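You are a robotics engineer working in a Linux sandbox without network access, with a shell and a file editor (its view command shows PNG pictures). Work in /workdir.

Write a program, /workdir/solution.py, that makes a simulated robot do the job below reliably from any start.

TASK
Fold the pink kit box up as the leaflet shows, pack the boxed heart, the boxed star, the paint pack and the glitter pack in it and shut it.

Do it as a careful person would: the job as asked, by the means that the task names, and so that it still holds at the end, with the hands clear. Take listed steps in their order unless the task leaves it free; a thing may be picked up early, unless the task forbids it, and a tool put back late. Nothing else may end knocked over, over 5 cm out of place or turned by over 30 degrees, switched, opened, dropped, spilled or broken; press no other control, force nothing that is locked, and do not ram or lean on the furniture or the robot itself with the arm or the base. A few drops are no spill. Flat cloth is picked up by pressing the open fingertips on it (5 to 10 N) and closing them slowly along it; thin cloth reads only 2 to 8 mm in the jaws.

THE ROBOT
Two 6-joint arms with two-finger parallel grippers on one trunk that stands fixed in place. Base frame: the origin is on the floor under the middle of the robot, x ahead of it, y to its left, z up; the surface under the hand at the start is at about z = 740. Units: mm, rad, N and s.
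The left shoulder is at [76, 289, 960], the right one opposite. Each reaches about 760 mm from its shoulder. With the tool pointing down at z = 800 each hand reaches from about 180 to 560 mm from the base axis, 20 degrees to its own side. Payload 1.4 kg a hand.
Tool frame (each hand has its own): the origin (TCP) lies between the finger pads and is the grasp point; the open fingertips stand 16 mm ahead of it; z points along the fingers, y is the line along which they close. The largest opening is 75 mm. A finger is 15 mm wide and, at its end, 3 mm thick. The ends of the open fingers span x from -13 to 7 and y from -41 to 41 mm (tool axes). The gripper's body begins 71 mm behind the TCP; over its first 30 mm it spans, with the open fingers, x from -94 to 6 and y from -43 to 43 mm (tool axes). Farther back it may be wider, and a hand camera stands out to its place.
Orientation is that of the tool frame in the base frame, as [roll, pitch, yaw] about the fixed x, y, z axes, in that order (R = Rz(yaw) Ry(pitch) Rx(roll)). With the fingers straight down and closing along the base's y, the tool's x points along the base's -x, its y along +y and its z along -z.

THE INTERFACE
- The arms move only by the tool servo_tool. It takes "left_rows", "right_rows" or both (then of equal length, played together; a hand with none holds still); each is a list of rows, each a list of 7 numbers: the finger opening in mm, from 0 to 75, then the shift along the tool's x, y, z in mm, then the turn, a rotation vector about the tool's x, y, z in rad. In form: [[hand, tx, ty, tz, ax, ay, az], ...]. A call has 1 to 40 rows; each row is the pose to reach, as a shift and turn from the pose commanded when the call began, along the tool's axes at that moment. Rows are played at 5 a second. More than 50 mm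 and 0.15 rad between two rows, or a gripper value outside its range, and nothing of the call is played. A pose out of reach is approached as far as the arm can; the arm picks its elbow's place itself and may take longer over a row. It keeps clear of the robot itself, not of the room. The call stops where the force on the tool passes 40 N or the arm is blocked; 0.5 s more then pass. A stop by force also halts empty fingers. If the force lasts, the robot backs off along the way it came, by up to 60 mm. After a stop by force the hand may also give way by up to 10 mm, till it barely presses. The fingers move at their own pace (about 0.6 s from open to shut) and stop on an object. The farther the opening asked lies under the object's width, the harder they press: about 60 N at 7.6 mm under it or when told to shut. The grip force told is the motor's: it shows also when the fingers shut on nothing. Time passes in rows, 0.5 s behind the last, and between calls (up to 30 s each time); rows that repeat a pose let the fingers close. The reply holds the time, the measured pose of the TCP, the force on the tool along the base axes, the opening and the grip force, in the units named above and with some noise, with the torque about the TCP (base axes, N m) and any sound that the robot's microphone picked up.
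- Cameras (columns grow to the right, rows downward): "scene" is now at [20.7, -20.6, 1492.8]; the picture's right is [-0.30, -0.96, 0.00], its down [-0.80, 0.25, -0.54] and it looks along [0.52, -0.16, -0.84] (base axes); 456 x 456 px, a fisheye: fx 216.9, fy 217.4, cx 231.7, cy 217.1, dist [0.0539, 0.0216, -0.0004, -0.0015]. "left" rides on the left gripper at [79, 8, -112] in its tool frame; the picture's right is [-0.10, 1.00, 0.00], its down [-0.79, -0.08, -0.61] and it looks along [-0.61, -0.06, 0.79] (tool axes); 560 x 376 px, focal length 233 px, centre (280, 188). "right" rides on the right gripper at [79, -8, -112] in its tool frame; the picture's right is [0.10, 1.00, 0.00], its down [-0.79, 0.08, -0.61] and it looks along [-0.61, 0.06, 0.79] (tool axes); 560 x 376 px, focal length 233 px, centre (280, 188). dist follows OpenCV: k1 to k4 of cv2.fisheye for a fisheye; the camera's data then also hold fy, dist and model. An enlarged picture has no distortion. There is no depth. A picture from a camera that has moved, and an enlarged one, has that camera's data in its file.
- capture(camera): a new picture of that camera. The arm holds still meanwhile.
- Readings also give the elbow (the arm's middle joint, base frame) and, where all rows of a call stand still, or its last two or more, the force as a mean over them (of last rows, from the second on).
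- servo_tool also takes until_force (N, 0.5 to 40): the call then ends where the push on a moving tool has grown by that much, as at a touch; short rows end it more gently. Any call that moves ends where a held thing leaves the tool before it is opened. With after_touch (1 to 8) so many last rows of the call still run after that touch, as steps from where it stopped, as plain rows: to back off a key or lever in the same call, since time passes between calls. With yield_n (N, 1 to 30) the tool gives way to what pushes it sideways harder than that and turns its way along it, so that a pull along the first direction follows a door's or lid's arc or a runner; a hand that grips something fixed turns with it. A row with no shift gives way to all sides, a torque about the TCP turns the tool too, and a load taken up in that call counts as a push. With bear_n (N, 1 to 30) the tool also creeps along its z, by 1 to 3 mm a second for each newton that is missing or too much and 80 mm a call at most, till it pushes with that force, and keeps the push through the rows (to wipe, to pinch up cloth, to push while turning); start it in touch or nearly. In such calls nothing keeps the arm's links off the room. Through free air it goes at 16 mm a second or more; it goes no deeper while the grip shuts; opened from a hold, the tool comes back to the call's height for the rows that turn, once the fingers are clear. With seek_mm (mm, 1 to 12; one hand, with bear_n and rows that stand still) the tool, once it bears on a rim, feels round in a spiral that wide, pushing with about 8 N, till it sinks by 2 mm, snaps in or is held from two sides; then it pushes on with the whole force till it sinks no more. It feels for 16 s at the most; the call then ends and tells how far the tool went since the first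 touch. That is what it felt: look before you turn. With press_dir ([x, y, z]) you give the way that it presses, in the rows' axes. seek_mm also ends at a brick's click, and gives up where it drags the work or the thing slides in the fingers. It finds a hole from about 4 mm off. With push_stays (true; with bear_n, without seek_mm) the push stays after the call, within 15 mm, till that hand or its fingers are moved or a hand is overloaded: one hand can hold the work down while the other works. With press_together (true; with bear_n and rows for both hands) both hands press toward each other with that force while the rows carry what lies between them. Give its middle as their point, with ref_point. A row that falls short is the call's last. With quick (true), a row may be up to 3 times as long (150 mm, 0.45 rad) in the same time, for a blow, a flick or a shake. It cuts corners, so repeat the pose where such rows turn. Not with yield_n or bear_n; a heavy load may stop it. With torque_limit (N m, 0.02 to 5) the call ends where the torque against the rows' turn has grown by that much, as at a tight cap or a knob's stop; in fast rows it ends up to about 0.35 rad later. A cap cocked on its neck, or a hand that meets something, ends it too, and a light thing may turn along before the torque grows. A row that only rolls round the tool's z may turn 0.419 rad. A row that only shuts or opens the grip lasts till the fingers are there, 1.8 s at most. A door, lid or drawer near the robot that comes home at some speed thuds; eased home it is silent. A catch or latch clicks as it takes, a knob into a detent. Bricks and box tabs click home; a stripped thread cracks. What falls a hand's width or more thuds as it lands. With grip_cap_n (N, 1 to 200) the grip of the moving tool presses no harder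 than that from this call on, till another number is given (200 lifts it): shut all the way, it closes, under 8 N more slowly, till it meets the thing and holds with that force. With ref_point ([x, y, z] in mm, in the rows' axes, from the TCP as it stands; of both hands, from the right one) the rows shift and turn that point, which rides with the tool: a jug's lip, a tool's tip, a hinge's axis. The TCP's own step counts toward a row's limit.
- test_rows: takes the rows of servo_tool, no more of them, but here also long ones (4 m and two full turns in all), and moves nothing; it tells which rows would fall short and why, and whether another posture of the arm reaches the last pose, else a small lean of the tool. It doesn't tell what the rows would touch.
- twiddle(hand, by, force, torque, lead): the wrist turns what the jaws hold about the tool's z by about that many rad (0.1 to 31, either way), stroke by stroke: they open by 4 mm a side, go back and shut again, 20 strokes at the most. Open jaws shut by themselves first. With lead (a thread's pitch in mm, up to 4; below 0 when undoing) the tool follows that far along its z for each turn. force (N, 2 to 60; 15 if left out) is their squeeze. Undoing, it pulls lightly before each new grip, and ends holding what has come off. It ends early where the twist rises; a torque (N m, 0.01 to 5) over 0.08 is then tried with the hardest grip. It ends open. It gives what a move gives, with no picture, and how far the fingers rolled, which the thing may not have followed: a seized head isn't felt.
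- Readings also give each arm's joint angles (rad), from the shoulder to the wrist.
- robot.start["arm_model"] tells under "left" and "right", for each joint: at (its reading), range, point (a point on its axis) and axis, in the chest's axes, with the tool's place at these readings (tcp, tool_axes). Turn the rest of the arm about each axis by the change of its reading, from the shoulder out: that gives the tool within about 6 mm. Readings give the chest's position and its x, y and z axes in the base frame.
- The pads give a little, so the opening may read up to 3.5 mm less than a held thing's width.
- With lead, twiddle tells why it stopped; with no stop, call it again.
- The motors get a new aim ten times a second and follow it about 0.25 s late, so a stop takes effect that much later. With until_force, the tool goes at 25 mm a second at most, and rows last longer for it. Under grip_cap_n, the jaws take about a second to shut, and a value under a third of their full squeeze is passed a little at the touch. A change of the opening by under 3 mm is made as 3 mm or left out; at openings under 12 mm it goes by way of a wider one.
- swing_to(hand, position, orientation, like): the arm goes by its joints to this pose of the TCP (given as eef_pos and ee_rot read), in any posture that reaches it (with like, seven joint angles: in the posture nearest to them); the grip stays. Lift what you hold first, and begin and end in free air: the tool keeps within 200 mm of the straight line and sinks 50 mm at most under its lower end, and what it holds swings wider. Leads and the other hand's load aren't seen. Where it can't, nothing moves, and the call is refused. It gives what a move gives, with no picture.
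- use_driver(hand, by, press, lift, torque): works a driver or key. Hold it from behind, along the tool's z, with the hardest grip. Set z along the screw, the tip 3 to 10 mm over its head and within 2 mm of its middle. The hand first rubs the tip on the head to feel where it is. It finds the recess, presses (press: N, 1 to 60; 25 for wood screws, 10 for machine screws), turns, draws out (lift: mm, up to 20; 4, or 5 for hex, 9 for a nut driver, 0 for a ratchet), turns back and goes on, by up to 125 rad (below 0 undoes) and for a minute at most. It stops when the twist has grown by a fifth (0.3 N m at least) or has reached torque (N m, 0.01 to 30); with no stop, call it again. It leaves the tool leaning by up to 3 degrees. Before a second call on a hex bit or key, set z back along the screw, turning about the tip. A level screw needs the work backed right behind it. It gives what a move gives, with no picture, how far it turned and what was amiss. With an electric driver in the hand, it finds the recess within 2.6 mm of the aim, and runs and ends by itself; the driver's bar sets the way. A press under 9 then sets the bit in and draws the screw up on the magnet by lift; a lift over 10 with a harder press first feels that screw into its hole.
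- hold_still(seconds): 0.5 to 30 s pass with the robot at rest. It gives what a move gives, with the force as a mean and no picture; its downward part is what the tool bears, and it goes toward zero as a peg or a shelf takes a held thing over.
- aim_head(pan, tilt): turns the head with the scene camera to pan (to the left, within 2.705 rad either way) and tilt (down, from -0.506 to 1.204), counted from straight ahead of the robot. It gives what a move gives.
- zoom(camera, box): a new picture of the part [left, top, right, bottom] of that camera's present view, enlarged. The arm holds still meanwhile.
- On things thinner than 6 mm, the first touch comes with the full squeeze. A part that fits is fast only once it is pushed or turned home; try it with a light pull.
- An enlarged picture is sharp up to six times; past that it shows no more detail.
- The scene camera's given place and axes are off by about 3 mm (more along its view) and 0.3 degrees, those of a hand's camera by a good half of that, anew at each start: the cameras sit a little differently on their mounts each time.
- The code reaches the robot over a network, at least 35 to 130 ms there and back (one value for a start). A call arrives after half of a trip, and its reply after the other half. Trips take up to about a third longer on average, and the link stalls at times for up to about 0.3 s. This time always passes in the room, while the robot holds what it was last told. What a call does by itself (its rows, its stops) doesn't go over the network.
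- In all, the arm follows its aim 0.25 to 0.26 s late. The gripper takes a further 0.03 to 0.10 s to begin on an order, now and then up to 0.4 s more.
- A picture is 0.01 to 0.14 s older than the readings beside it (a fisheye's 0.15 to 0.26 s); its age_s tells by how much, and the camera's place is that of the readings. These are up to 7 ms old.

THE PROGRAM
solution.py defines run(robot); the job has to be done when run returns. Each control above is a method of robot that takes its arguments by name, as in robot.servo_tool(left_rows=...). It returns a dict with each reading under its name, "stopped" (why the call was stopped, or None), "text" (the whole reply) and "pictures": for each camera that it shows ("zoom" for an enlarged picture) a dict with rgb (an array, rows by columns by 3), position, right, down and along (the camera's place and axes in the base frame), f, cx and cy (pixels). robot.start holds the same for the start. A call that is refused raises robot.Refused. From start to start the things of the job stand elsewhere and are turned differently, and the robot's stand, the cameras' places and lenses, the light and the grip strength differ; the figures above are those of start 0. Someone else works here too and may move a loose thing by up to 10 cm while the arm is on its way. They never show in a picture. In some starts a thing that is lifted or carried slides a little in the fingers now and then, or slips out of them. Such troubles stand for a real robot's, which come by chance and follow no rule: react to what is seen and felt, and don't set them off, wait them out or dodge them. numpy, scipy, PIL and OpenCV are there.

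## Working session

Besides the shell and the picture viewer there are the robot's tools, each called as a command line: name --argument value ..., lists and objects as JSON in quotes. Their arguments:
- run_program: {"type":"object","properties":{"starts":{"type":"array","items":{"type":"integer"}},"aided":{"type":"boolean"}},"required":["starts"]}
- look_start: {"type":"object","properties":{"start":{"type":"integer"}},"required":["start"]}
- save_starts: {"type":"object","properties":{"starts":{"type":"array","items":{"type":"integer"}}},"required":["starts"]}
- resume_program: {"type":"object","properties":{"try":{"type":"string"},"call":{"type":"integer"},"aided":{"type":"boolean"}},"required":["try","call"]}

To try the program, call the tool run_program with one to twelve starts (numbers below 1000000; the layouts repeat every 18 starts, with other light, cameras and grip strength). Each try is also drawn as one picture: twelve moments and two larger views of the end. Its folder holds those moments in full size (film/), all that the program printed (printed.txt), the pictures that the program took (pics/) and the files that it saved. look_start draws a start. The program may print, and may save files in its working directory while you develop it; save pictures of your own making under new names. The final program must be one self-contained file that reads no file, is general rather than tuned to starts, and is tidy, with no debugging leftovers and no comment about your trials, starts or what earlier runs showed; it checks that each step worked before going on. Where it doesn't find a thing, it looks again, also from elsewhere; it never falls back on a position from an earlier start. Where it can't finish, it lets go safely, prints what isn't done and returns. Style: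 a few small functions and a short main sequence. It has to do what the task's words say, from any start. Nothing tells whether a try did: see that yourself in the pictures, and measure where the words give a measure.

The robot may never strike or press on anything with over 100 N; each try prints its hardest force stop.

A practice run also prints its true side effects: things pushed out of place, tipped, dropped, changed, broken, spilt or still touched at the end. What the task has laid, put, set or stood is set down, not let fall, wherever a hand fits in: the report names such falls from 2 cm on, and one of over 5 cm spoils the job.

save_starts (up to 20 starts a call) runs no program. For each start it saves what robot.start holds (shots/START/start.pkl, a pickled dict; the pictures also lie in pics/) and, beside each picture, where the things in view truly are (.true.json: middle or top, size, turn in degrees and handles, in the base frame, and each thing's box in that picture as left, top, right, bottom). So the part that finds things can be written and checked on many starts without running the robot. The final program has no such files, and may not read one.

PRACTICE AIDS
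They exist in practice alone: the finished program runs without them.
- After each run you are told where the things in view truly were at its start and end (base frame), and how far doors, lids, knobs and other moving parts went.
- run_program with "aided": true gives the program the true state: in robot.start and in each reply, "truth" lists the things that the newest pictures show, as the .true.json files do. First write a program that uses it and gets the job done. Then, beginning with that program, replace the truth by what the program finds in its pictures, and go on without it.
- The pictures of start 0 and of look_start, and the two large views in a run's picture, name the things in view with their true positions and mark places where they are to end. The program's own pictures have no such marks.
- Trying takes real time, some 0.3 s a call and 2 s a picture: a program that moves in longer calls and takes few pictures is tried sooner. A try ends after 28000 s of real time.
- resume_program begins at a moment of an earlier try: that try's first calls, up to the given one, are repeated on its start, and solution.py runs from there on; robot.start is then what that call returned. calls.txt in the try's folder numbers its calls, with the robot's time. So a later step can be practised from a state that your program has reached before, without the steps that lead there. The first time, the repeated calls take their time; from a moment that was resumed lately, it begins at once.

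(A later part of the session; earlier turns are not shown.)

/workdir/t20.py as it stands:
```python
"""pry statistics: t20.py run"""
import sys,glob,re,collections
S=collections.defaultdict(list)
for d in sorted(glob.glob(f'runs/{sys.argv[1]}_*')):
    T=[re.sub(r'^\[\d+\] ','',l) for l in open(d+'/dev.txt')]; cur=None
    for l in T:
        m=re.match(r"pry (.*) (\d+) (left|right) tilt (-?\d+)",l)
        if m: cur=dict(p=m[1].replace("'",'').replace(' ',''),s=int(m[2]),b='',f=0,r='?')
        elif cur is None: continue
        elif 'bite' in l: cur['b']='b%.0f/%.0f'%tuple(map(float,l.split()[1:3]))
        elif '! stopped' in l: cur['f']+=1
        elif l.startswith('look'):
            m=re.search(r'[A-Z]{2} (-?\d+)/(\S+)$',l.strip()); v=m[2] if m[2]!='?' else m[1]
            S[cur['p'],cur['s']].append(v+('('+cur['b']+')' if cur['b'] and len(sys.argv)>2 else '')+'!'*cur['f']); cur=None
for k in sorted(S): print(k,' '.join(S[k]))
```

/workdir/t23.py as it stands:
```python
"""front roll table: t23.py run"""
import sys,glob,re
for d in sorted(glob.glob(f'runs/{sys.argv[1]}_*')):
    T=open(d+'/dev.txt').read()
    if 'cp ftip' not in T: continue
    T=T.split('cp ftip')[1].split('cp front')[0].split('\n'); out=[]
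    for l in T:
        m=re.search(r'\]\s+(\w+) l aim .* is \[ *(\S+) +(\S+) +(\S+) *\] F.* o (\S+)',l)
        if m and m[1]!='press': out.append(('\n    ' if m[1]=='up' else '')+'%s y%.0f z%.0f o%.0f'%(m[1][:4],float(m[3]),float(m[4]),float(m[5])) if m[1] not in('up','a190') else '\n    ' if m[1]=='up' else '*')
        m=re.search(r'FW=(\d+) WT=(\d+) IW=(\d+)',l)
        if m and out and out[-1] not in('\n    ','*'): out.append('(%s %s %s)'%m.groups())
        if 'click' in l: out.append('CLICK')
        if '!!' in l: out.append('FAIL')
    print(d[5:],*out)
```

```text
truly, at the end (base frame, mm): pink kit box middle [367.0, 6.0, 741.0], turned 179.0 degrees; pink kit box inside top [367.0, 5.0, 743.0], turned 179.0 degrees; boxed star middle [331.0, -15.0, 751.0], turned -179.0 degrees; pink kit box wall top middle [369.0, 65.0, 787.0], turned to 88.6 degrees (shut 90.0, open 0.0); pink kit box front wall middle [369.0, 68.0, 764.0], turned to 89.3 degrees (shut 90.0, open 0.0); pink kit box inner wall middle [369.0, 61.0, 765.0], turned to 90.5 degrees (shut 90.0, open 0.0); pink kit box lid flap middle [368.0, 56.0, 769.0], turned to 86.7 degrees (shut 90.0, open 0.0); pink kit box back wall middle [366.0, -56.0, 764.0], turned to 87.2 degrees (shut 90.0, open 0.0); pink kit box right side middle [281.0, 8.0, 764.0], turned to 89.7 degrees (shut 90.0, open 0.0); pink kit box right lid wing middle [286.0, 4.0, 770.0], turned to 94.2 degrees (shut 90.0, open 0.0); pink kit box lid middle [367.0, -1.0, 787.0], turned to 92.7 degrees (shut 90.0, open 0.0); pink kit box left lid wing middle [448.0, 0.0, 770.0], turned to 94.3 degrees (shut 90.0, open 0.0); pink kit box left side middle [454.0, 4.0, 764.0], turned to 89.1 degrees (shut 90.0, open 0.0)
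truly, parts that move: pink kit box right front ear turns from 90 (shut) to 0 (open) degrees: -0 at the start, -2.9 to 144.2 on the way, 89.6 at the end; pink kit box inner wall turns from 90 (shut) to 0 (open) degrees: 0 at the start, 0 to 109.5 on the way, 90.5 at the end; pink kit box wall top turns from 90 (shut) to 0 (open) degrees: -0 at the start, -0.3 to 96.1 on the way, 88.6 at the end; pink kit box front wall turns from 90 (shut) to 0 (open) degrees: -0 at the start, -0.8 to 90.7 on the way, 89.3 at the end; pink kit box left front ear turns from 90 (shut) to 0 (open) degrees: -0 at the start, -1.6 to 144.3 on the way, 89.6 at the end; pink kit box right side turns from 90 (shut) to 0 (open) degrees: 0 at the start, 0 to 135.8 on the way, 89.7 at the end; pink kit box left side turns from 90 (shut) to 0 (open) degrees: 0 at the start, 0 to 135.1 on the way, 89.1 at the end; pink kit box right back ear turns from 90 (shut) to 0 (open) degrees: 0 at the start, -2.9 to 144.1 on the way, 89.4 at the end

start 39: the program ran to its end; ended at 1307 s after 569 calls; force stops 1, the hardest at 40 N; side effects: none; picture: runs/051_start39/film.png
truly, at the start (base frame, mm): pink kit box middle [470.0, 31.0, 741.0], turned -100.0 degrees; boxed heart middle [357.0, 209.0, 748.0], turned 54.0 degrees; pink kit box inside top [472.0, 30.0, 743.0], turned -100.0 degrees; boxed star middle [522.0, 324.0, 748.0], turned -94.0 degrees; paint pack middle [374.0, -143.0, 748.0], turned -27.0 degrees; glitter pack middle [480.0, -254.0, 748.0], turned -73.0 degrees; pink kit box left front ear middle [404.0, 153.0, 741.0], turned to -0.0 degrees (shut 90.0, open 0.0); pink kit box right front ear middle [365.0, -61.0, 741.0], turned to -0.0 degrees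 (shut 90.0, open 0.0); pink kit box inner wall middle [337.0, 55.0, 741.0], turned to 0.0 degrees (shut 90.0, open 0.0); pink kit box wall top middle [362.0, 50.0, 741.0], turned to -0.0 degrees (shut 90.0, open 0.0); pink kit box front wall middle [387.0, 46.0, 741.0], turned to -0.0 degrees (shut 90.0, open 0.0); pink kit box left side middle [489.0, 138.0, 741.0], turned to 0.0 degrees (shut 90.0, open 0.0); pink kit box right side middle [451.0, -77.0, 741.0], turned to 0.0 degrees (shut 90.0, open 0.0); pink kit box right back ear middle [533.0, -91.0, 741.0], turned to 0.0 degrees (shut 90.0, open 0.0); pink kit box left back ear middle [572.0, 123.0, 741.0], turned to 0.0 degrees (shut 90.0, open 0.0); pink kit box back wall middle [553.0, 16.0, 741.0], turned to -0.0 degrees (shut 90.0, open 0.0)
truly, at the end (base frame, mm): pink kit box middle [367.0, 8.0, 741.0], turned -180.0 degrees; pink kit box inside top [367.0, 6.0, 743.0], turned -180.0 degrees; boxed star middle [333.0, -20.0, 751.0], turned -178.0 degrees; end wall middle [388.0, -580.0, 762.0], turned -87.0 degrees; pink kit box wall top middle [367.0, 66.0, 787.0], turned to 89.7 degrees (shut 90.0, open 0.0); pink kit box front wall middle [367.0, 69.0, 764.0], turned to 89.3 degrees (shut 90.0, open 0.0); end wall middle [458.0, -580.0, 762.0], turned -93.0 degrees; pink kit box inner wall middle [367.0, 62.0, 764.0], turned to 89.4 degrees (shut 90.0, open 0.0); pink kit box lid flap middle [367.0, 58.0, 768.0], turned to 86.5 degrees (shut 90.0, open 0.0); pink kit box back wall middle [367.0, -55.0, 764.0], turned to 87.2 degrees (shut 90.0, open 0.0); long wall middle [538.0, -565.0, 762.0], turned -92.0 degrees; pink kit box right side middle [281.0, 7.0, 764.0], turned to 90.8 degrees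 (shut 90.0, open 0.0); pink kit box right lid wing middle [287.0, 3.0, 770.0], turned to 96.2 degrees (shut 90.0, open 0.0); pink kit box lid middle [367.0, 0.0, 786.0], turned to 92.9 degrees (shut 90.0, open 0.0); pink kit box left lid wing middle [447.0, 3.0, 770.0], turned to 95.5 degrees (shut 90.0, open 0.0); pink kit box left side middle [454.0, 8.0, 764.0], turned to 89.2 degrees (shut 90.0, open 0.0)
truly, parts that move: pink kit box left front ear turns from 90 (shut) to 0 (open) degrees: -0 at the start, -2.7 to 143.9 on the way, 89.6 at the end; pink kit box right front ear turns from 90 (shut) to 0 (open) degrees: -0 at the start, -4.5 to 145.1 on the way, 89.6 at the end; pink kit box inner wall turns from 90 (shut) to 0 (open) degrees: 0 at the start, 0 to 109.4 on the way, 89.4 at the end; pink kit box wall top turns from 90 (shut) to 0 (open) degrees: -0 at the start, -0.3 to 98.8 on the way, 89.7 at the end; pink kit box front wall turns from 90 (shut) to 0 (open) degrees: -0 at the start, -2.8 to 93.9 on the way, 89.3 at the end; pink kit box left side turns from 90 (shut) to 0 (open) degrees: 0 at the start, 0 to 135.7 on the way, 89.2 at the end; pink kit box right side turns from 90 (shut) to 0 (open) degrees: 0 at the start, 0 to 136.6 on the way, 90.8 at the end; pink kit box right back ear turns from 90 (shut) to 0 (open) degrees: 0 at the start, -4.4 to 144 on the way, 89.4 at the end
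Trouble while locking the front wall: the ears are in the inner wall's way.

start 24: the program ran to its end; ended at 1433 s after 587 calls; force stops 3, the hardest at 44 N; side effects: none; picture: runs/051_start24/film.png
truly, at the start (base frame, mm): pink kit box middle [460.0, -73.0, 741.0], turned -88.0 degrees; boxed heart middle [310.0, 177.0, 748.0], turned -89.0 degrees; pink kit box inside top [461.0, -73.0, 743.0], turned -88.0 degrees; boxed star middle [546.0, 181.0, 748.0], turned -75.0 degrees; paint pack middle [542.0, -310.0, 748.0], turned 114.0 degrees; glitter pack middle [516.0, -237.0, 748.0], turned 14.0 degrees; end wall middle [338.0, -680.0, 762.0], turned -87.0 degrees; end wall middle [408.0, -680.0, 762.0], turned -93.0 degrees; long wall middle [488.0, -665.0, 762.0], turned -92.0 degrees; pink kit box right front ear middle [376.0, -184.0, 741.0], turned to -0.0 degrees (shut 90.0, open 0.0); long wall middle [558.0, -665.0, 762.0], turned -88.0 degrees
truly, at the end (base frame, mm): pink kit box middle [384.0, 3.0, 741.0], turned 180.0 degrees; pink kit box inside top [384.0, 2.0, 743.0], turned 180.0 degrees; boxed star middle [350.0, -24.0, 751.0], turned 1.0 degrees; pink kit box wall top middle [384.0, 62.0, 787.0], turned to 88.7 degrees (shut 90.0, open 0.0); pink kit box back wall middle [384.0, -59.0, 764.0], turned to 87.2 degrees (shut 90.0, open 0.0); pink kit box front wall middle [385.0, 65.0, 764.0], turned to 89.3 degrees (shut 90.0, open 0.0); pink kit box inner wall middle [384.0, 58.0, 765.0], turned to 90.4 degrees (shut 90.0, open 0.0); pink kit box lid flap middle [384.0, 54.0, 768.0], turned to 86.7 degrees (shut 90.0, open 0.0); pink kit box lid middle [384.0, -4.0, 786.0], turned to 92.8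 degrees (shut 90.0, open 0.0); pink kit box right lid wing middle [303.0, -1.0, 770.0], turned to 93.0 degrees (shut 90.0, open 0.0); end wall middle [338.0, -680.0, 762.0], turned -87.0 degrees; pink kit box right side middle [297.0, 4.0, 764.0], turned to 89.7 degrees (shut 90.0, open 0.0); end wall middle [408.0, -680.0, 762.0], turned -93.0 degrees; pink kit box left lid wing middle [464.0, -2.0, 770.0], turned to 96.4 degrees (shut 90.0, open 0.0); long wall middle [488.0, -665.0, 762.0], turned -92.0 degrees
truly, parts that move: pink kit box right front ear turns from 90 (shut) to 0 (open) degrees: -0 at the start, -9.1 to 144.7 on the way, 89.6 at the end; pink kit box right side turns from 90 (shut) to 0 (open) degrees: 0 at the start, 0 to 138.8 on the way, 89.7 at the end; pink kit box inner wall turns from 90 (shut) to 0 (open) degrees: 0 at the start, 0 to 109.4 on the way, 90.4 at the end; pink kit box wall top turns from 90 (shut) to 0 (open) degrees: -0 at the start, -0.2 to 97.3 on the way, 88.7 at the end; pink kit box front wall turns from 90 (shut) to 0 (open) degrees: -0 at the start, -1.1 to 90.9 on the way, 89.3 at the end; pink kit box right back ear turns from 90 (shut) to 0 (open) degrees: 0 at the start, -9.1 to 144.3 on the way, 89.4 at the end; pink kit box left front ear turns from 90 (shut) to 0 (open) degrees: -0 at the start, -0 to 143.8 on the way, 89.6 at the end; pink kit box left side turns from 90 (shut) to 0 (open) degrees: 0 at the start, 0 to 128.8 on the way, 89.3 at the end

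start 45: the program ran to its end; ended at 219 s after 134 calls; force stops 0; side effects: none; picture: runs/051_start45/film.png
truly, at the start (base frame, mm): pink kit box middle [346.0, -91.0, 741.0], turned -84.0 degrees; boxed heart middle [474.0, 109.0, 748.0], turned -154.0 degrees; pink kit box inside top [348.0, -91.0, 743.0], turned -84.0 degrees; boxed star middle [569.0, 127.0, 748.0], turned -19.0 degrees; paint pack middle [273.0, -337.0, 748.0], turned -90.0 degrees; glitter pack middle [379.0, -300.0, 748.0], turned 113.0 degrees; pink kit box right side middle [357.0, -200.0, 741.0], turned to 0.0 degrees (shut 90.0, open 0.0); pink kit box right front ear middle [270.0, -208.0, 741.0], turned to -0.0 degrees (shut 90.0, open 0.0); pink kit box right back ear middle [440.0, -192.0, 741.0], turned to 0.0 degrees (shut 90.0, open 0.0); pink kit box front wall middle [262.0, -100.0, 741.0], turned to -0.0 degrees (shut 90.0, open 0.0); pink kit box wall top middle [236.0, -102.0, 741.0], turned to -0.0 degrees (shut 90.0, open 0.0); pink kit box inner wall middle [211.0, -105.0, 741.0], turned to -0.0 degrees (shut 90.0, open 0.0); pink kit box back wall middle [430.0, -83.0, 741.0], turned to -0.0 degrees (shut 90.0, open 0.0); pink kit box right lid wing middle [521.0, -173.0, 741.0], turned to 0.0 degrees (shut 90.0, open 0.0); pink kit box lid middle [509.0, -75.0, 741.0], turned to -0.0 degrees (shut 90.0, open 0.0); pink kit box left side middle [335.0, 17.0, 741.0], turned to 0.0 degrees (shut 90.0, open 0.0)
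truly, at the end (base frame, mm): pink kit box middle [346.0, -91.0, 741.0], turned -84.0 degrees; boxed heart middle [481.0, 258.0, 748.0], turned -180.0 degrees; pink kit box inside top [348.0, -91.0, 743.0], turned -84.0 degrees; boxed star middle [622.0, 76.0, 748.0], turned -36.0 degrees; paint pack middle [273.0, -337.0, 748.0], turned -90.0 degrees; glitter pack middle [378.0, -377.0, 748.0], turned 180.0 degrees; pink kit box right front ear middle [270.0, -208.0, 741.0], turned to -0.0 degrees (shut 90.0, open 0.0); pink kit box right side middle [357.0, -200.0, 741.0], turned to 0.0 degrees (shut 90.0, open 0.0); pink kit box right back ear middle [440.0, -192.0, 741.0], turned to 0.0 degrees (shut 90.0, open 0.0); pink kit box front wall middle [262.0, -100.0, 741.0], turned to -0.0 degrees (shut 90.0, open 0.0); pink kit box wall top middle [236.0, -102.0, 741.0], turned to -0.0 degrees (shut 90.0, open 0.0); pink kit box inner wall middle [211.0, -105.0, 741.0], turned to -0.0 degrees (shut 90.0, open 0.0); pink kit box right lid wing middle [521.0, -173.0, 741.0], turned to 0.0 degrees (shut 90.0, open 0.0); pink kit box back wall middle [430.0, -83.0, 741.0], turned to -0.0 degrees (shut 90.0, open 0.0); pink kit box left side middle [335.0, 17.0, 741.0], turned to 0.0 degrees (shut 90.0, open 0.0); pink kit box left front ear middle [249.0, 9.0, 741.0], turned to -0.0 degrees (shut 90.0, open 0.0)
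truly, parts that move: pink kit box right side turns from 90 (shut) to 0 (open) degrees: 0 at the start, 0 to 0 on the way, 0 at the end; pink kit box right front ear turns from 90 (shut) to 0 (open) degrees: -0 at the start, -0 to -0 on the way, -0 at the end; pink kit box right back ear turns from 90 (shut) to 0 (open) degrees: 0 at the start, 0 to 0 on the way, 0 at the end; pink kit box front wall turns from 90 (shut) to 0 (open) degrees: -0 at the start, -0 to -0 on the way, -0 at the end; pink kit box wall top turns from 90 (shut) to 0 (open) degrees: -0 at the start, -0 to -0 on the way, -0 at the end; pink kit box inner wall turns from 90 (shut) to 0 (open) degrees: -0 at the start, -0 to -0 on the way, -0 at the end; pink kit box back wall turns from 90 (shut) to 0 (open) degrees: -0 at the start, -0 to -0 on the way, -0 at the end; pink kit box right lid wing turns from 90 (shut) to 0 (open) degrees: 0 at the start, 0 to 0 on the way, 0 at the end
Trouble while moving the boxed star aside: the fingers do not get round the boxed star.
Trouble while moving the boxed star aside: the item is not in the fingers.
Trouble while moving the boxed star aside: the boxed star is gone.
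Trouble while moving the boxed star aside: the boxed star is gone.
Trouble while moving the boxed star aside: the boxed star is gone.
ERROR Failed('moving the boxed star aside did not work')

start 47: the program ran to its end; ended at 1031 s after 495 calls; force stops 0; side effects: none; picture: runs/051_start47/film.png
truly, at the start (base frame, mm): pink kit box middle [408.0, -2.0, 741.0], turned -127.0 degrees; boxed heart middle [246.0, 257.0, 748.0], turned -73.0 degrees; pink kit box inside top [409.0, -3.0, 743.0], turned -127.0 degrees; boxed star middle [471.0, 282.0, 748.0], turned 9.0 degrees; paint pack middle [491.0, -351.0, 748.0], turned -104.0 degrees; glitter pack middle [348.0, -369.0, 748.0], turned 136.0 degrees; pink kit box inner wall middle [299.0, 80.0, 741.0], turned to 0.0 degrees (shut 90.0, open 0.0); pink kit box wall top middle [320.0, 65.0, 741.0], turned to -0.0 degrees (shut 90.0, open 0.0); pink kit box right back ear middle [409.0, -139.0, 741.0], turned to 0.0 degrees (shut 90.0, open 0.0); pink kit box front wall middle [341.0, 49.0, 741.0], turned to -0.0 degrees (shut 90.0, open 0.0); pink kit box right side middle [342.0, -89.0, 741.0], turned to 0.0 degrees (shut 90.0, open 0.0); pink kit box left front ear middle [404.0, 138.0, 741.0], turned to -0.0 degrees (shut 90.0, open 0.0); pink kit box right lid wing middle [481.0, -180.0, 741.0], turned to 0.0 degrees (shut 90.0, open 0.0); pink kit box right front ear middle [273.0, -36.0, 741.0], turned to -0.0 degrees (shut 90.0, open 0.0); pink kit box back wall middle [475.0, -52.0, 741.0], turned to -0.0 degrees (shut 90.0, open 0.0); pink kit box left side middle [474.0, 86.0, 741.0], turned to 0.0 degrees (shut 90.0, open 0.0)
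truly, at the end (base frame, mm): pink kit box middle [378.0, -4.0, 741.0], turned -114.0 degrees; boxed heart middle [319.0, 314.0, 748.0], turned 0.0 degrees; pink kit box inside top [379.0, -5.0, 743.0], turned -114.0 degrees; boxed star middle [471.0, 282.0, 748.0], turned 9.0 degrees; paint pack middle [491.0, -351.0, 748.0], turned -104.0 degrees; glitter pack middle [348.0, -369.0, 748.0], turned 136.0 degrees; pink kit box left front ear middle [343.0, 131.0, 742.0], turned to -0.0 degrees (shut 90.0, open 0.0); pink kit box right back ear middle [410.0, -138.0, 742.0], turned to 0.2 degrees (shut 90.0, open 0.0); pink kit box right side middle [333.0, -104.0, 742.0], turned to 0.2 degrees (shut 90.0, open 0.0); pink kit box right front ear middle [254.0, -68.0, 742.0], turned to -0.0 degrees (shut 90.0, open 0.0); pink kit box right lid wing middle [489.0, -162.0, 742.0], turned to 0.0 degrees (shut 90.0, open 0.0); pink kit box left side middle [422.0, 96.0, 742.0], turned to 0.2 degrees (shut 90.0, open 0.0); pink kit box inner wall middle [254.0, 51.0, 742.0], turned to -0.0 degrees (shut 90.0, open 0.0); pink kit box wall top middle [277.0, 41.0, 742.0], turned to -0.0 degrees (shut 90.0, open 0.0); end wall middle [288.0, -680.0, 762.0], turned -87.0 degrees; pink kit box front wall middle [301.0, 30.0, 742.0], turned to 0.1 degrees (shut 90.0, open 0.0)
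truly, parts that move: pink kit box inner wall turns from 90 (shut) to 0 (open) degrees: 0 at the start, 0 to 0 on the way, -0 at the end; pink kit box wall top turns from 90 (shut) to 0 (open) degrees: -0 at the start, -0 to -0 on the way, -0 at the end; pink kit box right back ear turns from 90 (shut) to 0 (open) degrees: 0 at the start, 0 to 0.2 on the way, 0.2 at the end; pink kit box front wall turns from 90 (shut) to 0 (open) degrees: -0 at the start, -0 to 0.1 on the way, 0.1 at the end; pink kit box right side turns from 90 (shut) to 0 (open) degrees: 0 at the start, 0 to 0.2 on the way, 0.2 at the end; pink kit box left front ear turns from 90 (shut) to 0 (open) degrees: -0 at the start, -0 to -0 on the way, -0 at the end; pink kit box right lid wing turns from 90 (shut) to 0 (open) degrees: 0 at the start, 0 to 0.1 on the way, 0 at the end; pink kit box right front ear turns from 90 (shut) to 0 (open) degrees: -0 at the start, -0 to -0 on the way, -0 at the end
Trouble while folding the side: sliding the box into reach did not work.
Trouble while folding the side: sliding the box into reach did not work.
Trouble while folding the side: sliding the box into reach did not work.
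Trouble while folding the side: sliding the box into reach did not work.
Trouble while folding the side: sliding the box into reach did not work.
Trouble while folding the side: sliding the box into reach did not work.
Trouble while folding the side: sliding the box into reach did not work.
Trouble while folding the side: sliding the box into reach did not work.
Trouble while folding the side: sliding the box into reach did not work.
Trouble while folding the side: sliding the box into reach did not work.
Trouble while folding the side: sliding the box into reach did not work.
Trouble while folding the side: sliding the box into reach did not work.
ERROR Failed('folding the side did not work')

start 48: the program ran to its end; ended at 1181 s after 486 calls; force stops 0; side effects: none; picture: runs/051_start48/film.png
truly, at the start (base frame, mm): pink kit box middle [466.0, 39.0, 741.0], turned -89.0 degrees; boxed heart middle [454.0, 389.0, 748.0], turned 141.0 degrees; pink kit box inside top [468.0, 39.0, 743.0], turned -89.0 degrees; boxed star middle [502.0, 263.0, 748.0], turned 70.0 degrees; paint pack middle [328.0, -167.0, 748.0], turned -64.0 degrees; glitter pack middle [511.0, -140.0, 748.0], turned -8.0 degrees; pink kit box left front ear middle [378.0, 147.0, 741.0], turned to -0.0 degrees (shut 90.0, open 0.0); pink kit box right front ear middle [381.0, -71.0, 741.0], turned to -0.0 degrees (shut 90.0, open 0.0); pink kit box left side middle [465.0, 148.0, 741.0], turned to 0.0 degrees (shut 90.0, open 0.0); pink kit box inner wall middle [331.0, 37.0, 741.0], turned to 0.0 degrees (shut 90.0, open 0.0); pink kit box wall top middle [356.0, 37.0, 741.0], turned to -0.0 degrees (shut 90.0, open 0.0); pink kit box right side middle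 [468.0, -70.0, 741.0], turned to 0.0 degrees (shut 90.0, open 0.0); pink kit box front wall middle [382.0, 38.0, 741.0], turned to -0.0 degrees (shut 90.0, open 0.0); pink kit box left back ear middle [548.0, 149.0, 741.0], turned to 0.0 degrees (shut 90.0, open 0.0); pink kit box right back ear middle [551.0, -69.0, 741.0], turned to 0.0 degrees (shut 90.0, open 0.0); pink kit box back wall middle [551.0, 40.0, 741.0], turned to -0.0 degrees (shut 90.0, open 0.0)
truly, at the end (base frame, mm): pink kit box middle [366.0, 0.0, 741.0], turned 178.0 degrees; pink kit box inside top [366.0, -2.0, 743.0], turned 178.0 degrees; boxed star middle [332.0, -24.0, 751.0], turned -2.0 degrees; end wall middle [338.0, -580.0, 762.0], turned -87.0 degrees; end wall middle [408.0, -580.0, 762.0], turned -93.0 degrees; pink kit box wall top middle [368.0, 59.0, 787.0], turned to 89.4 degrees (shut 90.0, open 0.0); pink kit box back wall middle [364.0, -63.0, 764.0], turned to 87.2 degrees (shut 90.0, open 0.0); long wall middle [488.0, -565.0, 762.0], turned -92.0 degrees; pink kit box front wall middle [368.0, 62.0, 764.0], turned to 89.3 degrees (shut 90.0, open 0.0); pink kit box inner wall middle [368.0, 55.0, 764.0], turned to 89.7 degrees (shut 90.0, open 0.0); pink kit box lid flap middle [368.0, 50.0, 767.0], turned to 86.3 degrees (shut 90.0, open 0.0); pink kit box lid middle [366.0, -7.0, 786.0], turned to 93.2 degrees (shut 90.0, open 0.0); pink kit box right lid wing middle [285.0, -1.0, 770.0], turned to 95.1 degrees (shut 90.0, open 0.0); pink kit box right side middle [279.0, 3.0, 764.0], turned to 89.7 degrees (shut 90.0, open 0.0); long wall middle [558.0, -565.0, 762.0], turned -88.0 degrees; pink kit box left lid wing middle [446.0, -8.0, 770.0], turned to 94.5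 degrees (shut 90.0, open 0.0)
truly, parts that move: pink kit box left front ear turns from 90 (shut) to 0 (open) degrees: -0 at the start, -8.9 to 143.8 on the way, 89.6 at the end; pink kit box right front ear turns from 90 (shut) to 0 (open) degrees: -0 at the start, -2.3 to 144.5 on the way, 89.6 at the end; pink kit box left side turns from 90 (shut) to 0 (open) degrees: 0 at the start, 0 to 138.7 on the way, 89.1 at the end; pink kit box inner wall turns from 90 (shut) to 0 (open) degrees: 0 at the start, 0 to 107.4 on the way, 89.7 at the end; pink kit box wall top turns from 90 (shut) to 0 (open) degrees: -0 at the start, -0.2 to 96.7 on the way, 89.4 at the end; pink kit box right side turns from 90 (shut) to 0 (open) degrees: 0 at the start, 0 to 135.5 on the way, 89.7 at the end; pink kit box front wall turns from 90 (shut) to 0 (open) degrees: -0 at the start, -2.2 to 90.7 on the way, 89.3 at the end; pink kit box left back ear turns from 90 (shut) to 0 (open) degrees: 0 at the start, -8.8 to 144.4 on the way, 89.5 at the end

start 49: the program ran to its end; ended at 1231 s after 507 calls; force stops 0; side effects: none; picture: runs/051_start49/film.png
truly, at the start (base frame, mm): pink kit box middle [391.0, 108.0, 741.0], turned 120.0 degrees; boxed heart middle [399.0, 367.0, 748.0], turned -130.0 degrees; pink kit box inside top [390.0, 107.0, 743.0], turned 120.0 degrees; boxed star middle [584.0, 266.0, 748.0], turned -146.0 degrees; paint pack middle [283.0, -165.0, 748.0], turned -56.0 degrees; glitter pack middle [544.0, -48.0, 748.0], turned 168.0 degrees; pink kit box left lid wing middle [296.0, -60.0, 741.0], turned to 0.0 degrees (shut 90.0, open 0.0); pink kit box lid middle [249.0, 27.0, 741.0], turned to -0.0 degrees (shut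 90.0, open 0.0); pink kit box lid flap middle [185.0, -10.0, 741.0], turned to 0.0 degrees (shut 90.0, open 0.0); pink kit box left back ear middle [373.0, -28.0, 741.0], turned to 0.0 degrees (shut 90.0, open 0.0); pink kit box back wall middle [318.0, 66.0, 741.0], turned to -0.0 degrees (shut 90.0, open 0.0); pink kit box right side middle [337.0, 203.0, 741.0], turned to 0.0 degrees (shut 90.0, open 0.0); pink kit box right front ear middle [413.0, 246.0, 741.0], turned to -0.0 degrees (shut 90.0, open 0.0); pink kit box right lid wing middle [198.0, 111.0, 741.0], turned to 0.0 degrees (shut 90.0, open 0.0); pink kit box right back ear middle [265.0, 161.0, 741.0], turned to 0.0 degrees (shut 90.0, open 0.0); pink kit box left side middle [445.0, 13.0, 741.0], turned to -0.0 degrees (shut 90.0, open 0.0)
truly, at the end (base frame, mm): pink kit box middle [366.0, -6.0, 741.0], turned 178.0 degrees; boxed star middle [332.0, -32.0, 751.0], turned 1.0 degrees; end wall middle [288.0, -580.0, 762.0], turned -87.0 degrees; end wall middle [358.0, -580.0, 762.0], turned -93.0 degrees; long wall middle [438.0, -565.0, 762.0], turned -92.0 degrees; pink kit box back wall middle [364.0, -69.0, 764.0], turned to 87.0 degrees (shut 90.0, open 0.0); pink kit box wall top middle [367.0, 52.0, 787.0], turned to 89.6 degrees (shut 90.0, open 0.0); pink kit box front wall middle [367.0, 55.0, 764.0], turned to 89.3 degrees (shut 90.0, open 0.0); pink kit box lid flap middle [367.0, 44.0, 772.0], turned to 87.9 degrees (shut 90.0, open 0.0); pink kit box inner wall middle [367.0, 48.0, 764.0], turned to 89.7 degrees (shut 90.0, open 0.0); long wall middle [508.0, -565.0, 762.0], turned -88.0 degrees; pink kit box lid middle [366.0, -14.0, 788.0], turned to 91.1 degrees (shut 90.0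, open 0.0); pink kit box right lid wing middle [286.0, -8.0, 772.0], turned to 96.0 degrees (shut 90.0, open 0.0); pink kit box right side middle [279.0, -4.0, 764.0], turned to 89.6 degrees (shut 90.0, open 0.0); pink kit box left lid wing middle [446.0, -13.0, 772.0], turned to 97.3 degrees (shut 90.0, open 0.0); pink kit box left side middle [453.0, -9.0, 764.0], turned to 89.2 degrees (shut 90.0, open 0.0)
truly, parts that move: pink kit box left lid wing turns from 90 (shut) to 0 (open) degrees: 0 at the start, 0 to 163.8 on the way, 97.3 at the end; pink kit box lid turns from 90 (shut) to 0 (open) degrees: -0 at the start, -0.2 to 91.1 on the way, 91.1 at the end; pink kit box lid flap turns from 90 (shut) to 0 (open) degrees: 0 at the start, 0 to 98.3 on the way, 87.9 at the end; pink kit box left back ear turns from 90 (shut) to 0 (open) degrees: 0 at the start, -6.5 to 144.7 on the way, 89.3 at the end; pink kit box back wall turns from 90 (shut) to 0 (open) degrees: -0 at the start, -1.4 to 90.6 on the way, 87 at the end; pink kit box right side turns from 90 (shut) to 0 (open) degrees: 0 at the start, 0 to 137.4 on the way, 89.6 at the end; pink kit box right front ear turns from 90 (shut) to 0 (open) degrees: -0 at the start, -6.2 to 143.9 on the way, 89.6 at the end; pink kit box right lid wing turns from 90 (shut) to 0 (open) degrees: 0 at the start, 0 to 161.7 on the way, 96 at the end

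start 15: the program ran to its end; ended at 1033 s after 540 calls; force stops 0; side effects: none; picture: runs/051_start15/film.png
truly, at the start (base frame, mm): pink kit box middle [451.0, 178.0, 741.0], turned -69.0 degrees; boxed heart middle [317.0, 328.0, 748.0], turned 168.0 degrees; pink kit box inside top [453.0, 179.0, 743.0], turned -69.0 degrees; boxed star middle [529.0, 428.0, 748.0], turned 49.0 degrees; paint pack middle [322.0, -116.0, 748.0], turned -161.0 degrees; glitter pack middle [491.0, -28.0, 748.0], turned 86.0 degrees; pink kit box left front ear middle [331.0, 248.0, 741.0], turned to -0.0 degrees (shut 90.0, open 0.0); pink kit box right front ear middle [410.0, 45.0, 741.0], turned to -0.0 degrees (shut 90.0, open 0.0); pink kit box inner wall middle [325.0, 129.0, 741.0], turned to 0.0 degrees (shut 90.0, open 0.0); pink kit box left side middle [412.0, 280.0, 741.0], turned to 0.0 degrees (shut 90.0, open 0.0); pink kit box wall top middle [349.0, 138.0, 741.0], turned to -0.0 degrees (shut 90.0, open 0.0); pink kit box front wall middle [373.0, 147.0, 741.0], turned to -0.0 degrees (shut 90.0, open 0.0); pink kit box left back ear middle [490.0, 310.0, 741.0], turned to 0.0 degrees (shut 90.0, open 0.0); pink kit box right side middle [491.0, 76.0, 741.0], turned to 0.0 degrees (shut 90.0, open 0.0); pink kit box back wall middle [530.0, 209.0, 741.0], turned to -0.0 degrees (shut 90.0, open 0.0); pink kit box left lid wing middle [570.0, 330.0, 741.0], turned to 0.0 degrees (shut 90.0, open 0.0)
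truly, at the end (base frame, mm): pink kit box middle [381.0, -2.0, 741.0], turned -78.0 degrees; boxed heart middle [319.0, 417.0, 748.0], turned -179.0 degrees; pink kit box inside top [383.0, -2.0, 743.0], turned -78.0 degrees; boxed star middle [438.0, 420.0, 748.0], turned 0.0 degrees; paint pack middle [482.0, -362.0, 748.0], turned -180.0 degrees; glitter pack middle [382.0, -379.0, 748.0], turned -1.0 degrees; end wall middle [338.0, -530.0, 762.0], turned -87.0 degrees; end wall middle [408.0, -530.0, 762.0], turned -93.0 degrees; pink kit box right front ear middle [319.0, -127.0, 742.0], turned to -0.0 degrees (shut 90.0, open 0.0); long wall middle [488.0, -515.0, 762.0], turned -92.0 degrees; pink kit box left side middle [359.0, 105.0, 742.0], turned to 0.4 degrees (shut 90.0, open 0.0); pink kit box left front ear middle [274.0, 86.0, 742.0], turned to -0.0 degrees (shut 90.0, open 0.0); pink kit box right side middle [404.0, -109.0, 742.0], turned to 0.2 degrees (shut 90.0, open 0.0); pink kit box left back ear middle [441.0, 122.0, 742.0], turned to 0.2 degrees (shut 90.0, open 0.0); long wall middle [558.0, -515.0, 762.0], turned -88.0 degrees; pink kit box inner wall middle [249.0, -30.0, 742.0], turned to -0.0 degrees (shut 90.0, open 0.0)
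truly, parts that move: pink kit box left front ear turns from 90 (shut) to 0 (open) degrees: -0 at the start, -0 to -0 on the way, -0 at the end; pink kit box right front ear turns from 90 (shut) to 0 (open) degrees: -0 at the start, -0 to -0 on the way, -0 at the end; pink kit box inner wall turns from 90 (shut) to 0 (open) degrees: 0 at the start, 0 to 0 on the way, -0 at the end; pink kit box left side turns from 90 (shut) to 0 (open) degrees: 0 at the start, 0 to 0.5 on the way, 0.4 at the end; pink kit box wall top turns from 90 (shut) to 0 (open) degrees: -0 at the start, -0 to -0 on the way, -0 at the end; pink kit box front wall turns from 90 (shut) to 0 (open) degrees: -0 at the start, -0 to 0.1 on the way, 0.1 at the end; pink kit box left back ear turns from 90 (shut) to 0 (open) degrees: 0 at the start, 0 to 0.3 on the way, 0.2 at the end; pink kit box right side turns from 90 (shut) to 0 (open) degrees: 0 at the start, 0 to 0.3 on the way, 0.2 at the end
Trouble while folding the side: sliding the box into reach did not work.
Trouble while folding the side: sliding the box into reach did not work.
Trouble while folding the side: sliding the box into reach did not work.
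Trouble while folding the side: sliding the box into reach did not work.
Trouble while folding the side: sliding the box into reach did not work.
Trouble while folding the side: sliding the box into reach did not work.
Trouble while folding the side: sliding the box into reach did not work.
Trouble while folding the side: sliding the box into reach did not work.
Trouble while folding the side: sliding the box into reach did not work.
Trouble while folding the side: sliding the box into reach did not work.
Trouble while folding the side: sliding the box into reach did not work.
Trouble while folding the side: sliding the box into reach did not work.
ERROR Failed('folding the side did not work')

start 52: the program ran to its end; ended at 1308 s after 558 calls; force stops 0; side effects: none; picture: runs/051_start52/film.png
truly, at the start (base frame, mm): pink kit box middle [409.0, 42.0, 741.0], turned -105.0 degrees; boxed heart middle [553.0, 237.0, 748.0], turned -28.0 degrees; pink kit box inside top [410.0, 42.0, 743.0], turned -105.0 degrees; boxed star middle [434.0, 252.0, 748.0], turned 8.0 degrees; paint pack middle [598.0, -223.0, 748.0], turned 0.0 degrees; glitter pack middle [496.0, -169.0, 748.0], turned -29.0 degrees; end wall middle [338.0, -630.0, 762.0], turned -87.0 degrees; end wall middle [408.0, -630.0, 762.0], turned -93.0 degrees; long wall middle [488.0, -615.0, 762.0], turned -92.0 degrees; long wall middle [558.0, -615.0, 762.0], turned -88.0 degrees; pink kit box left front ear middle [353.0, 170.0, 741.0], turned to -0.0 degrees (shut 90.0, open 0.0)
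truly, at the end (base frame, mm): pink kit box middle [377.0, -6.0, 741.0], turned -178.0 degrees; pink kit box inside top [377.0, -7.0, 743.0], turned -178.0 degrees; boxed star middle [345.0, -36.0, 751.0], turned -177.0 degrees; end wall middle [338.0, -630.0, 762.0], turned -87.0 degrees; pink kit box wall top middle [376.0, 53.0, 787.0], turned to 90.2 degrees (shut 90.0, open 0.0); pink kit box back wall middle [379.0, -68.0, 764.0], turned to 87.2 degrees (shut 90.0, open 0.0); pink kit box front wall middle [376.0, 56.0, 764.0], turned to 89.3 degrees (shut 90.0, open 0.0); end wall middle [408.0, -630.0, 762.0], turned -93.0 degrees; pink kit box inner wall middle [376.0, 49.0, 764.0], turned to 88.9 degrees (shut 90.0, open 0.0); pink kit box lid flap middle [376.0, 45.0, 768.0], turned to 86.6 degrees (shut 90.0, open 0.0); pink kit box right lid wing middle [296.0, -13.0, 770.0], turned to 92.6 degrees (shut 90.0, open 0.0); pink kit box lid middle [378.0, -13.0, 786.0], turned to 92.9 degrees (shut 90.0, open 0.0); pink kit box right side middle [291.0, -8.0, 764.0], turned to 89.5 degrees (shut 90.0, open 0.0); long wall middle [488.0, -615.0, 762.0], turned -92.0 degrees; pink kit box left lid wing middle [459.0, -8.0, 770.0], turned to 93.5 degrees (shut 90.0, open 0.0)
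truly, parts that move: pink kit box left front ear turns from 90 (shut) to 0 (open) degrees: -0 at the start, -8.2 to 144.1 on the way, 89.6 at the end; pink kit box left side turns from 90 (shut) to 0 (open) degrees: 0 at the start, 0 to 138.4 on the way, 89.2 at the end; pink kit box inner wall turns from 90 (shut) to 0 (open) degrees: -0 at the start, -0 to 108.6 on the way, 88.9 at the end; pink kit box wall top turns from 90 (shut) to 0 (open) degrees: -0 at the start, -0.3 to 96.5 on the way, 90.2 at the end; pink kit box front wall turns from 90 (shut) to 0 (open) degrees: -0 at the start, -3.9 to 90.7 on the way, 89.3 at the end; pink kit box right side turns from 90 (shut) to 0 (open) degrees: 0 at the start, 0 to 137.5 on the way, 89.5 at the end; pink kit box right front ear turns from 90 (shut) to 0 (open) degrees: -0 at the start, -6.3 to 144.6 on the way, 89.6 at the end; pink kit box right back ear turns from 90 (shut) to 0 (open) degrees: 0 at the start, -6.3 to 145.1 on the way, 89.3 at the end

start 35: the program ran to its end; ended at 198 s after 127 calls; force stops 0; side effects: none; picture: runs/051_start35/film.png
truly, at the start (base frame, mm): pink kit box middle [426.0, 76.0, 741.0], turned -97.0 degrees; boxed heart middle [515.0, 393.0, 748.0], turned -154.0 degrees; pink kit box inside top [428.0, 76.0, 743.0], turned -97.0 degrees; boxed star middle [603.0, 285.0, 748.0], turned 173.0 degrees; paint pack middle [332.0, -235.0, 748.0], turned 28.0 degrees; glitter pack middle [459.0, -212.0, 748.0], turned 72.0 degrees; pink kit box right front ear middle [327.0, -23.0, 741.0], turned to -0.0 degrees (shut 90.0, open 0.0); pink kit box left front ear middle [352.0, 194.0, 741.0], turned to -0.0 degrees (shut 90.0, open 0.0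); pink kit box right side middle [414.0, -33.0, 741.0], turned to 0.0 degrees (shut 90.0, open 0.0); pink kit box left side middle [439.0, 184.0, 741.0], turned to 0.0 degrees (shut 90.0, open 0.0); pink kit box right back ear middle [497.0, -42.0, 741.0], turned to 0.0 degrees (shut 90.0, open 0.0); pink kit box front wall middle [342.0, 85.0, 741.0], turned to -0.0 degrees (shut 90.0, open 0.0); pink kit box wall top middle [317.0, 88.0, 741.0], turned to -0.0 degrees (shut 90.0, open 0.0); pink kit box left back ear middle [522.0, 175.0, 741.0], turned to 0.0 degrees (shut 90.0, open 0.0); pink kit box inner wall middle [291.0, 91.0, 741.0], turned to 0.0 degrees (shut 90.0, open 0.0); pink kit box back wall middle [510.0, 66.0, 741.0], turned to -0.0 degrees (shut 90.0, open 0.0)
truly, at the end (base frame, mm): pink kit box middle [426.0, 76.0, 741.0], turned -97.0 degrees; boxed heart middle [515.0, 393.0, 748.0], turned -154.0 degrees; pink kit box inside top [428.0, 76.0, 743.0], turned -97.0 degrees; boxed star middle [603.0, 285.0, 748.0], turned 173.0 degrees; paint pack middle [304.0, -361.0, 748.0], turned 0.0 degrees; glitter pack middle [486.0, -359.0, 748.0], turned 0.0 degrees; pink kit box left front ear middle [352.0, 194.0, 741.0], turned to -0.0 degrees (shut 90.0, open 0.0); pink kit box left side middle [439.0, 184.0, 741.0], turned to 0.0 degrees (shut 90.0, open 0.0); pink kit box inner wall middle [291.0, 91.0, 741.0], turned to 0.0 degrees (shut 90.0, open 0.0); pink kit box wall top middle [317.0, 88.0, 741.0], turned to -0.0 degrees (shut 90.0, open 0.0); end wall middle [338.0, -630.0, 762.0], turned -87.0 degrees; pink kit box front wall middle [342.0, 85.0, 741.0], turned to -0.0 degrees (shut 90.0, open 0.0); end wall middle [408.0, -630.0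, 762.0], turned -93.0 degrees; pink kit box left back ear middle [522.0, 175.0, 741.0], turned to 0.0 degrees (shut 90.0, open 0.0); long wall middle [488.0, -615.0, 762.0], turned -92.0 degrees; pink kit box right front ear middle [327.0, -23.0, 741.0], turned to -0.0 degrees (shut 90.0, open 0.0)
truly, parts that move: pink kit box right front ear turns from 90 (shut) to 0 (open) degrees: -0 at the start, -0 to -0 on the way, -0 at the end; pink kit box left front ear turns from 90 (shut) to 0 (open) degrees: -0 at the start, -0 to -0 on the way, -0 at the end; pink kit box right side turns from 90 (shut) to 0 (open) degrees: 0 at the start, 0 to 0 on the way, 0 at the end; pink kit box left side turns from 90 (shut) to 0 (open) degrees: 0 at the start, 0 to 0 on the way, 0 at the end; pink kit box right back ear turns from 90 (shut) to 0 (open) degrees: 0 at the start, 0 to 0 on the way, 0 at the end; pink kit box front wall turns from 90 (shut) to 0 (open) degrees: -0 at the start, -0 to -0 on the way, -0 at the end; pink kit box wall top turns from 90 (shut) to 0 (open) degrees: -0 at the start, -0 to -0 on the way, -0 at the end; pink kit box left back ear turns from 90 (shut) to 0 (open) degrees: 0 at the start, 0 to 0 on the way, 0 at the end
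Trouble while moving the boxed star aside: the boxed star is gone.
Trouble while moving the boxed star aside: the boxed star is gone.
Trouble while moving the boxed star aside: the boxed star is gone.
Trouble while moving the boxed star aside: the boxed star is gone.
Trouble while moving the boxed star aside: the boxed star is gone.
ERROR Failed('moving the boxed star aside did not work')
```

```bash
cd /workdir; python3 t20.py 051; python3 t23.py 051; grep -A16 "cp aside" runs/051_start47/dev.txt | cut -c1-140; grep -A22 "aside boxed star" runs/051_start45/dev.txt | cut -c1-140 | head -24; grep -A4 "aside boxed star" runs/051_start35/dev.txt | cut -c1-140 | head -6
```

```text
('(side,-1)', 0) 21 11 22 21 24 20 18
('(side,-1)', 26) 34 46 33 45 35 46 45 36 46 31 50
('(side,-1)', 43) 76 80 81 83 82 82
('(side,1)', 0) 21 16 25 18 21 23 11 21
('(side,1)', 26) 33!! 49! 41 30 45 34 46 35 45 31 44
('(side,1)', 43) 83 81 81 80 82 82
('(wing,-1)', 0) 16 13 25 16 20 22 13
('(wing,-1)', 26) 29 44 33 50 26 37 50 33 52 43 51 23 33 53
('(wing,-1)', 43) 97 95 97 96 98 95
('(wing,1)', 0) 0 0 1 25 24 24 24 26 23
('(wing,1)', 26) 49 46 47 49 47 44
('(wing,1)', 43) 94 95 97 97 97 94
('flap', 0) 23 22 32 19 23 23 19
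('flap', 26) 51 51 50 50 49 47
051_start24 
     * a245 y-49 z26 o21 (88 97 56) low y-47 z5 o26 (89 97 61) pinc y-47 z6 o25 (89 96 63) sque y-56 z4 o9 (90 71 109) CLICK push y-55 z6 o9 (90 84 97)
051_start38 
     * a245 y-49 z17 o21 (89 94 66) low y-47 z5 o27 (88 96 61) pinc y-47 z7 o25 (89 96 63) sque y-56 z4 o8 (90 71 110) CLICK push y-56 z8 o9 (90 84 97)
051_start39 
     * a245 y-37 z56 o20 (94 69 11) * a245 y-47 z51 o21 (92 87 8) * a245 y-52 z51 o22 (86 93 7) FAIL 
     * a245 y-49 z20 o22 (91 99 56) low y-48 z11 o26 (90 97 59) pinc y-48 z8 o25 (89 96 62) sque y-57 z6 o9 (90 71 109) CLICK push y-58 z8 o9 (90 84 97)
051_start48 
     * a245 y-51 z14 o20 (88 80 85) low y-49 z6 o26 (88 80 78) pinc y-49 z8 o23 (88 79 82) sque y-56 z5 o9 (90 73 107) CLICK push y-58 z18 o9 (90 81 100)
051_start49 
     * a245 y-52 z25 o19 (89 98 58) low y-48 z3 o26 (89 97 60) pinc y-49 z5 o25 (89 96 63) sque y-58 z2 o8 (90 72 108) CLICK push y-58 z16 o9 (90 82 98)
051_start52 
     * a245 y-50 z15 o22 (89 96 63) low y-47 z6 o26 (89 96 61) pinc y-49 z7 o25 (89 96 62) sque y-57 z5 o8 (90 72 109) CLICK push y-57 z8 o9 (90 85 96)
[63] == cp aside t=181
[63] carry left 13 [0.  0.  2.6]
[67]    press l aim [-0.5 -1.8  2.6] is [-0.9  0.2  8.2] F [-0.4 -5.7 13.7] o 69.9
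[68]    dragged l aim [0.  0.  2.6] is [-1.4  9.4  9.6] F [-2.1  4.3 14.2] o 69.9
[71] look [395.    3.5 238.8] q0.98 err [ 3.   5.5 -0.2]
[71] carry left 13 [0.  0.  2.6]
[75]    press l aim [0.8 1.4 2.6] is [-0.1  2.7  8.9] F [-0.1  2.9 14.9] o 69.9
[76]    dragged l aim [0.  0.  2.6] is [ 2.  13.6  9. ] F [-0.1  7.4 15.8] o 69.9
[79] look [384.8   2.  242.9] q0.98 err [ 2.8  5.  -0.1]
[79] carry left 13 [-0.  -0.   2.6]
[83]    press l aim [0.5 0.  2.6] is [-0.3  2.2  8.2] F [ 1.1  4.5 15. ] o 69.9
[84]    dragged l aim [-0.  -0.   2.6] is [ 2.8 17.7  8.8] F [-1.5  3.  13.1] o 69.9
[87] look [384.8   2.  242.9] q0.98 err [ 2.8  5.  -0.1]
[87] carry left 13 [-0.  -0.   2.6]
[91]    press l aim [ 0.2 -0.4  2.6] is [0.3 1.2 8.1] F [-0.4  2.9 15.7] o 69.9
[92]    dragged l aim [-0.  -0.   2.6] is [ 1.6 10.7  9. ] F [-2.   2.3 14.8] o 69.9
[95] look [384.2   2.  243.3] q0.98 err [ 3.2  5.  -0.7]
[78] aside boxed star [572.5 128.2] -> [400. 280.] 0
[80] take boxed star left 46.0 tilt 15 [574.2 122.6] [ 1.7 -5.6] 0 strain 0
[83]     l aim [-1.1 -1.1 -1.1] is [ 1.5  0.5 12.1] F [1.7 0.2 2.6] o 74.9
[83] !! moving the boxed star aside the fingers do not get round the boxed star
[89] aside boxed star [616.   69.4] -> [400. 280.] 0
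[91] take boxed star left 46.0 tilt 28 [592.3  82.2] [-23.6  12.8] -2 strain 0
[93] take boxed star left 46.0 tilt 28 [643.   56.9] [ 50.7 -25.3] 0 strain 6
[95] take boxed star left 46.0 tilt 28 [579.1  91.9] [-63.9  35. ] 6 strain 0
[98]     l aim [2.  1.4 4.4] is [ 5.1 -0.5 10. ] F [ 0.2 -0.5  1.4] o 74.9
[99] !! moving the boxed star aside the item is not in the fingers
[105] aside boxed star [624.8  77. ] -> [400. 280.] 0
[107] take boxed star left 46.0 tilt 28 [588.5 103.2] [-36.3  26.3] 0 strain 0
[109] !! moving the boxed star aside the boxed star is gone
[115] aside boxed star [624.8  77. ] -> [400. 280.] 0
[117] take boxed star left 46.0 tilt 28 [587.9 104.7] [-36.9  27.8] 2 strain 0
[119] !! moving the boxed star aside the boxed star is gone
[125] aside boxed star [624.6  77. ] -> [400. 280.] 0
[127] take boxed star left 46.0 tilt 28 [592.5  99.8] [-32.1  22.8] 2 strain 0
[129] !! moving the boxed star aside the boxed star is gone
[134] Traceback (most recent call last):
  File "solution.py", line 1415, in run
  File "solution.py", line 1425, in experiment
  File "solution.py", line 1274, in make_room
  File "solution.py", line 1123, in put_aside
[78] aside boxed star [603.4 282.2] -> [520. 300.] 0
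[80] take boxed star left 46.0 tilt 15 [547.4 291.6] [-56.    9.3] -8 strain 0
[82] !! moving the boxed star aside the boxed star is gone
[88] aside boxed star [603.7 282. ] -> [520. 300.] 0
[90] take boxed star left 46.0 tilt 15 [554.6 289.9] [-49.1   7.9] -9 strain 0
[92] !! moving the boxed star aside the boxed star is gone
```

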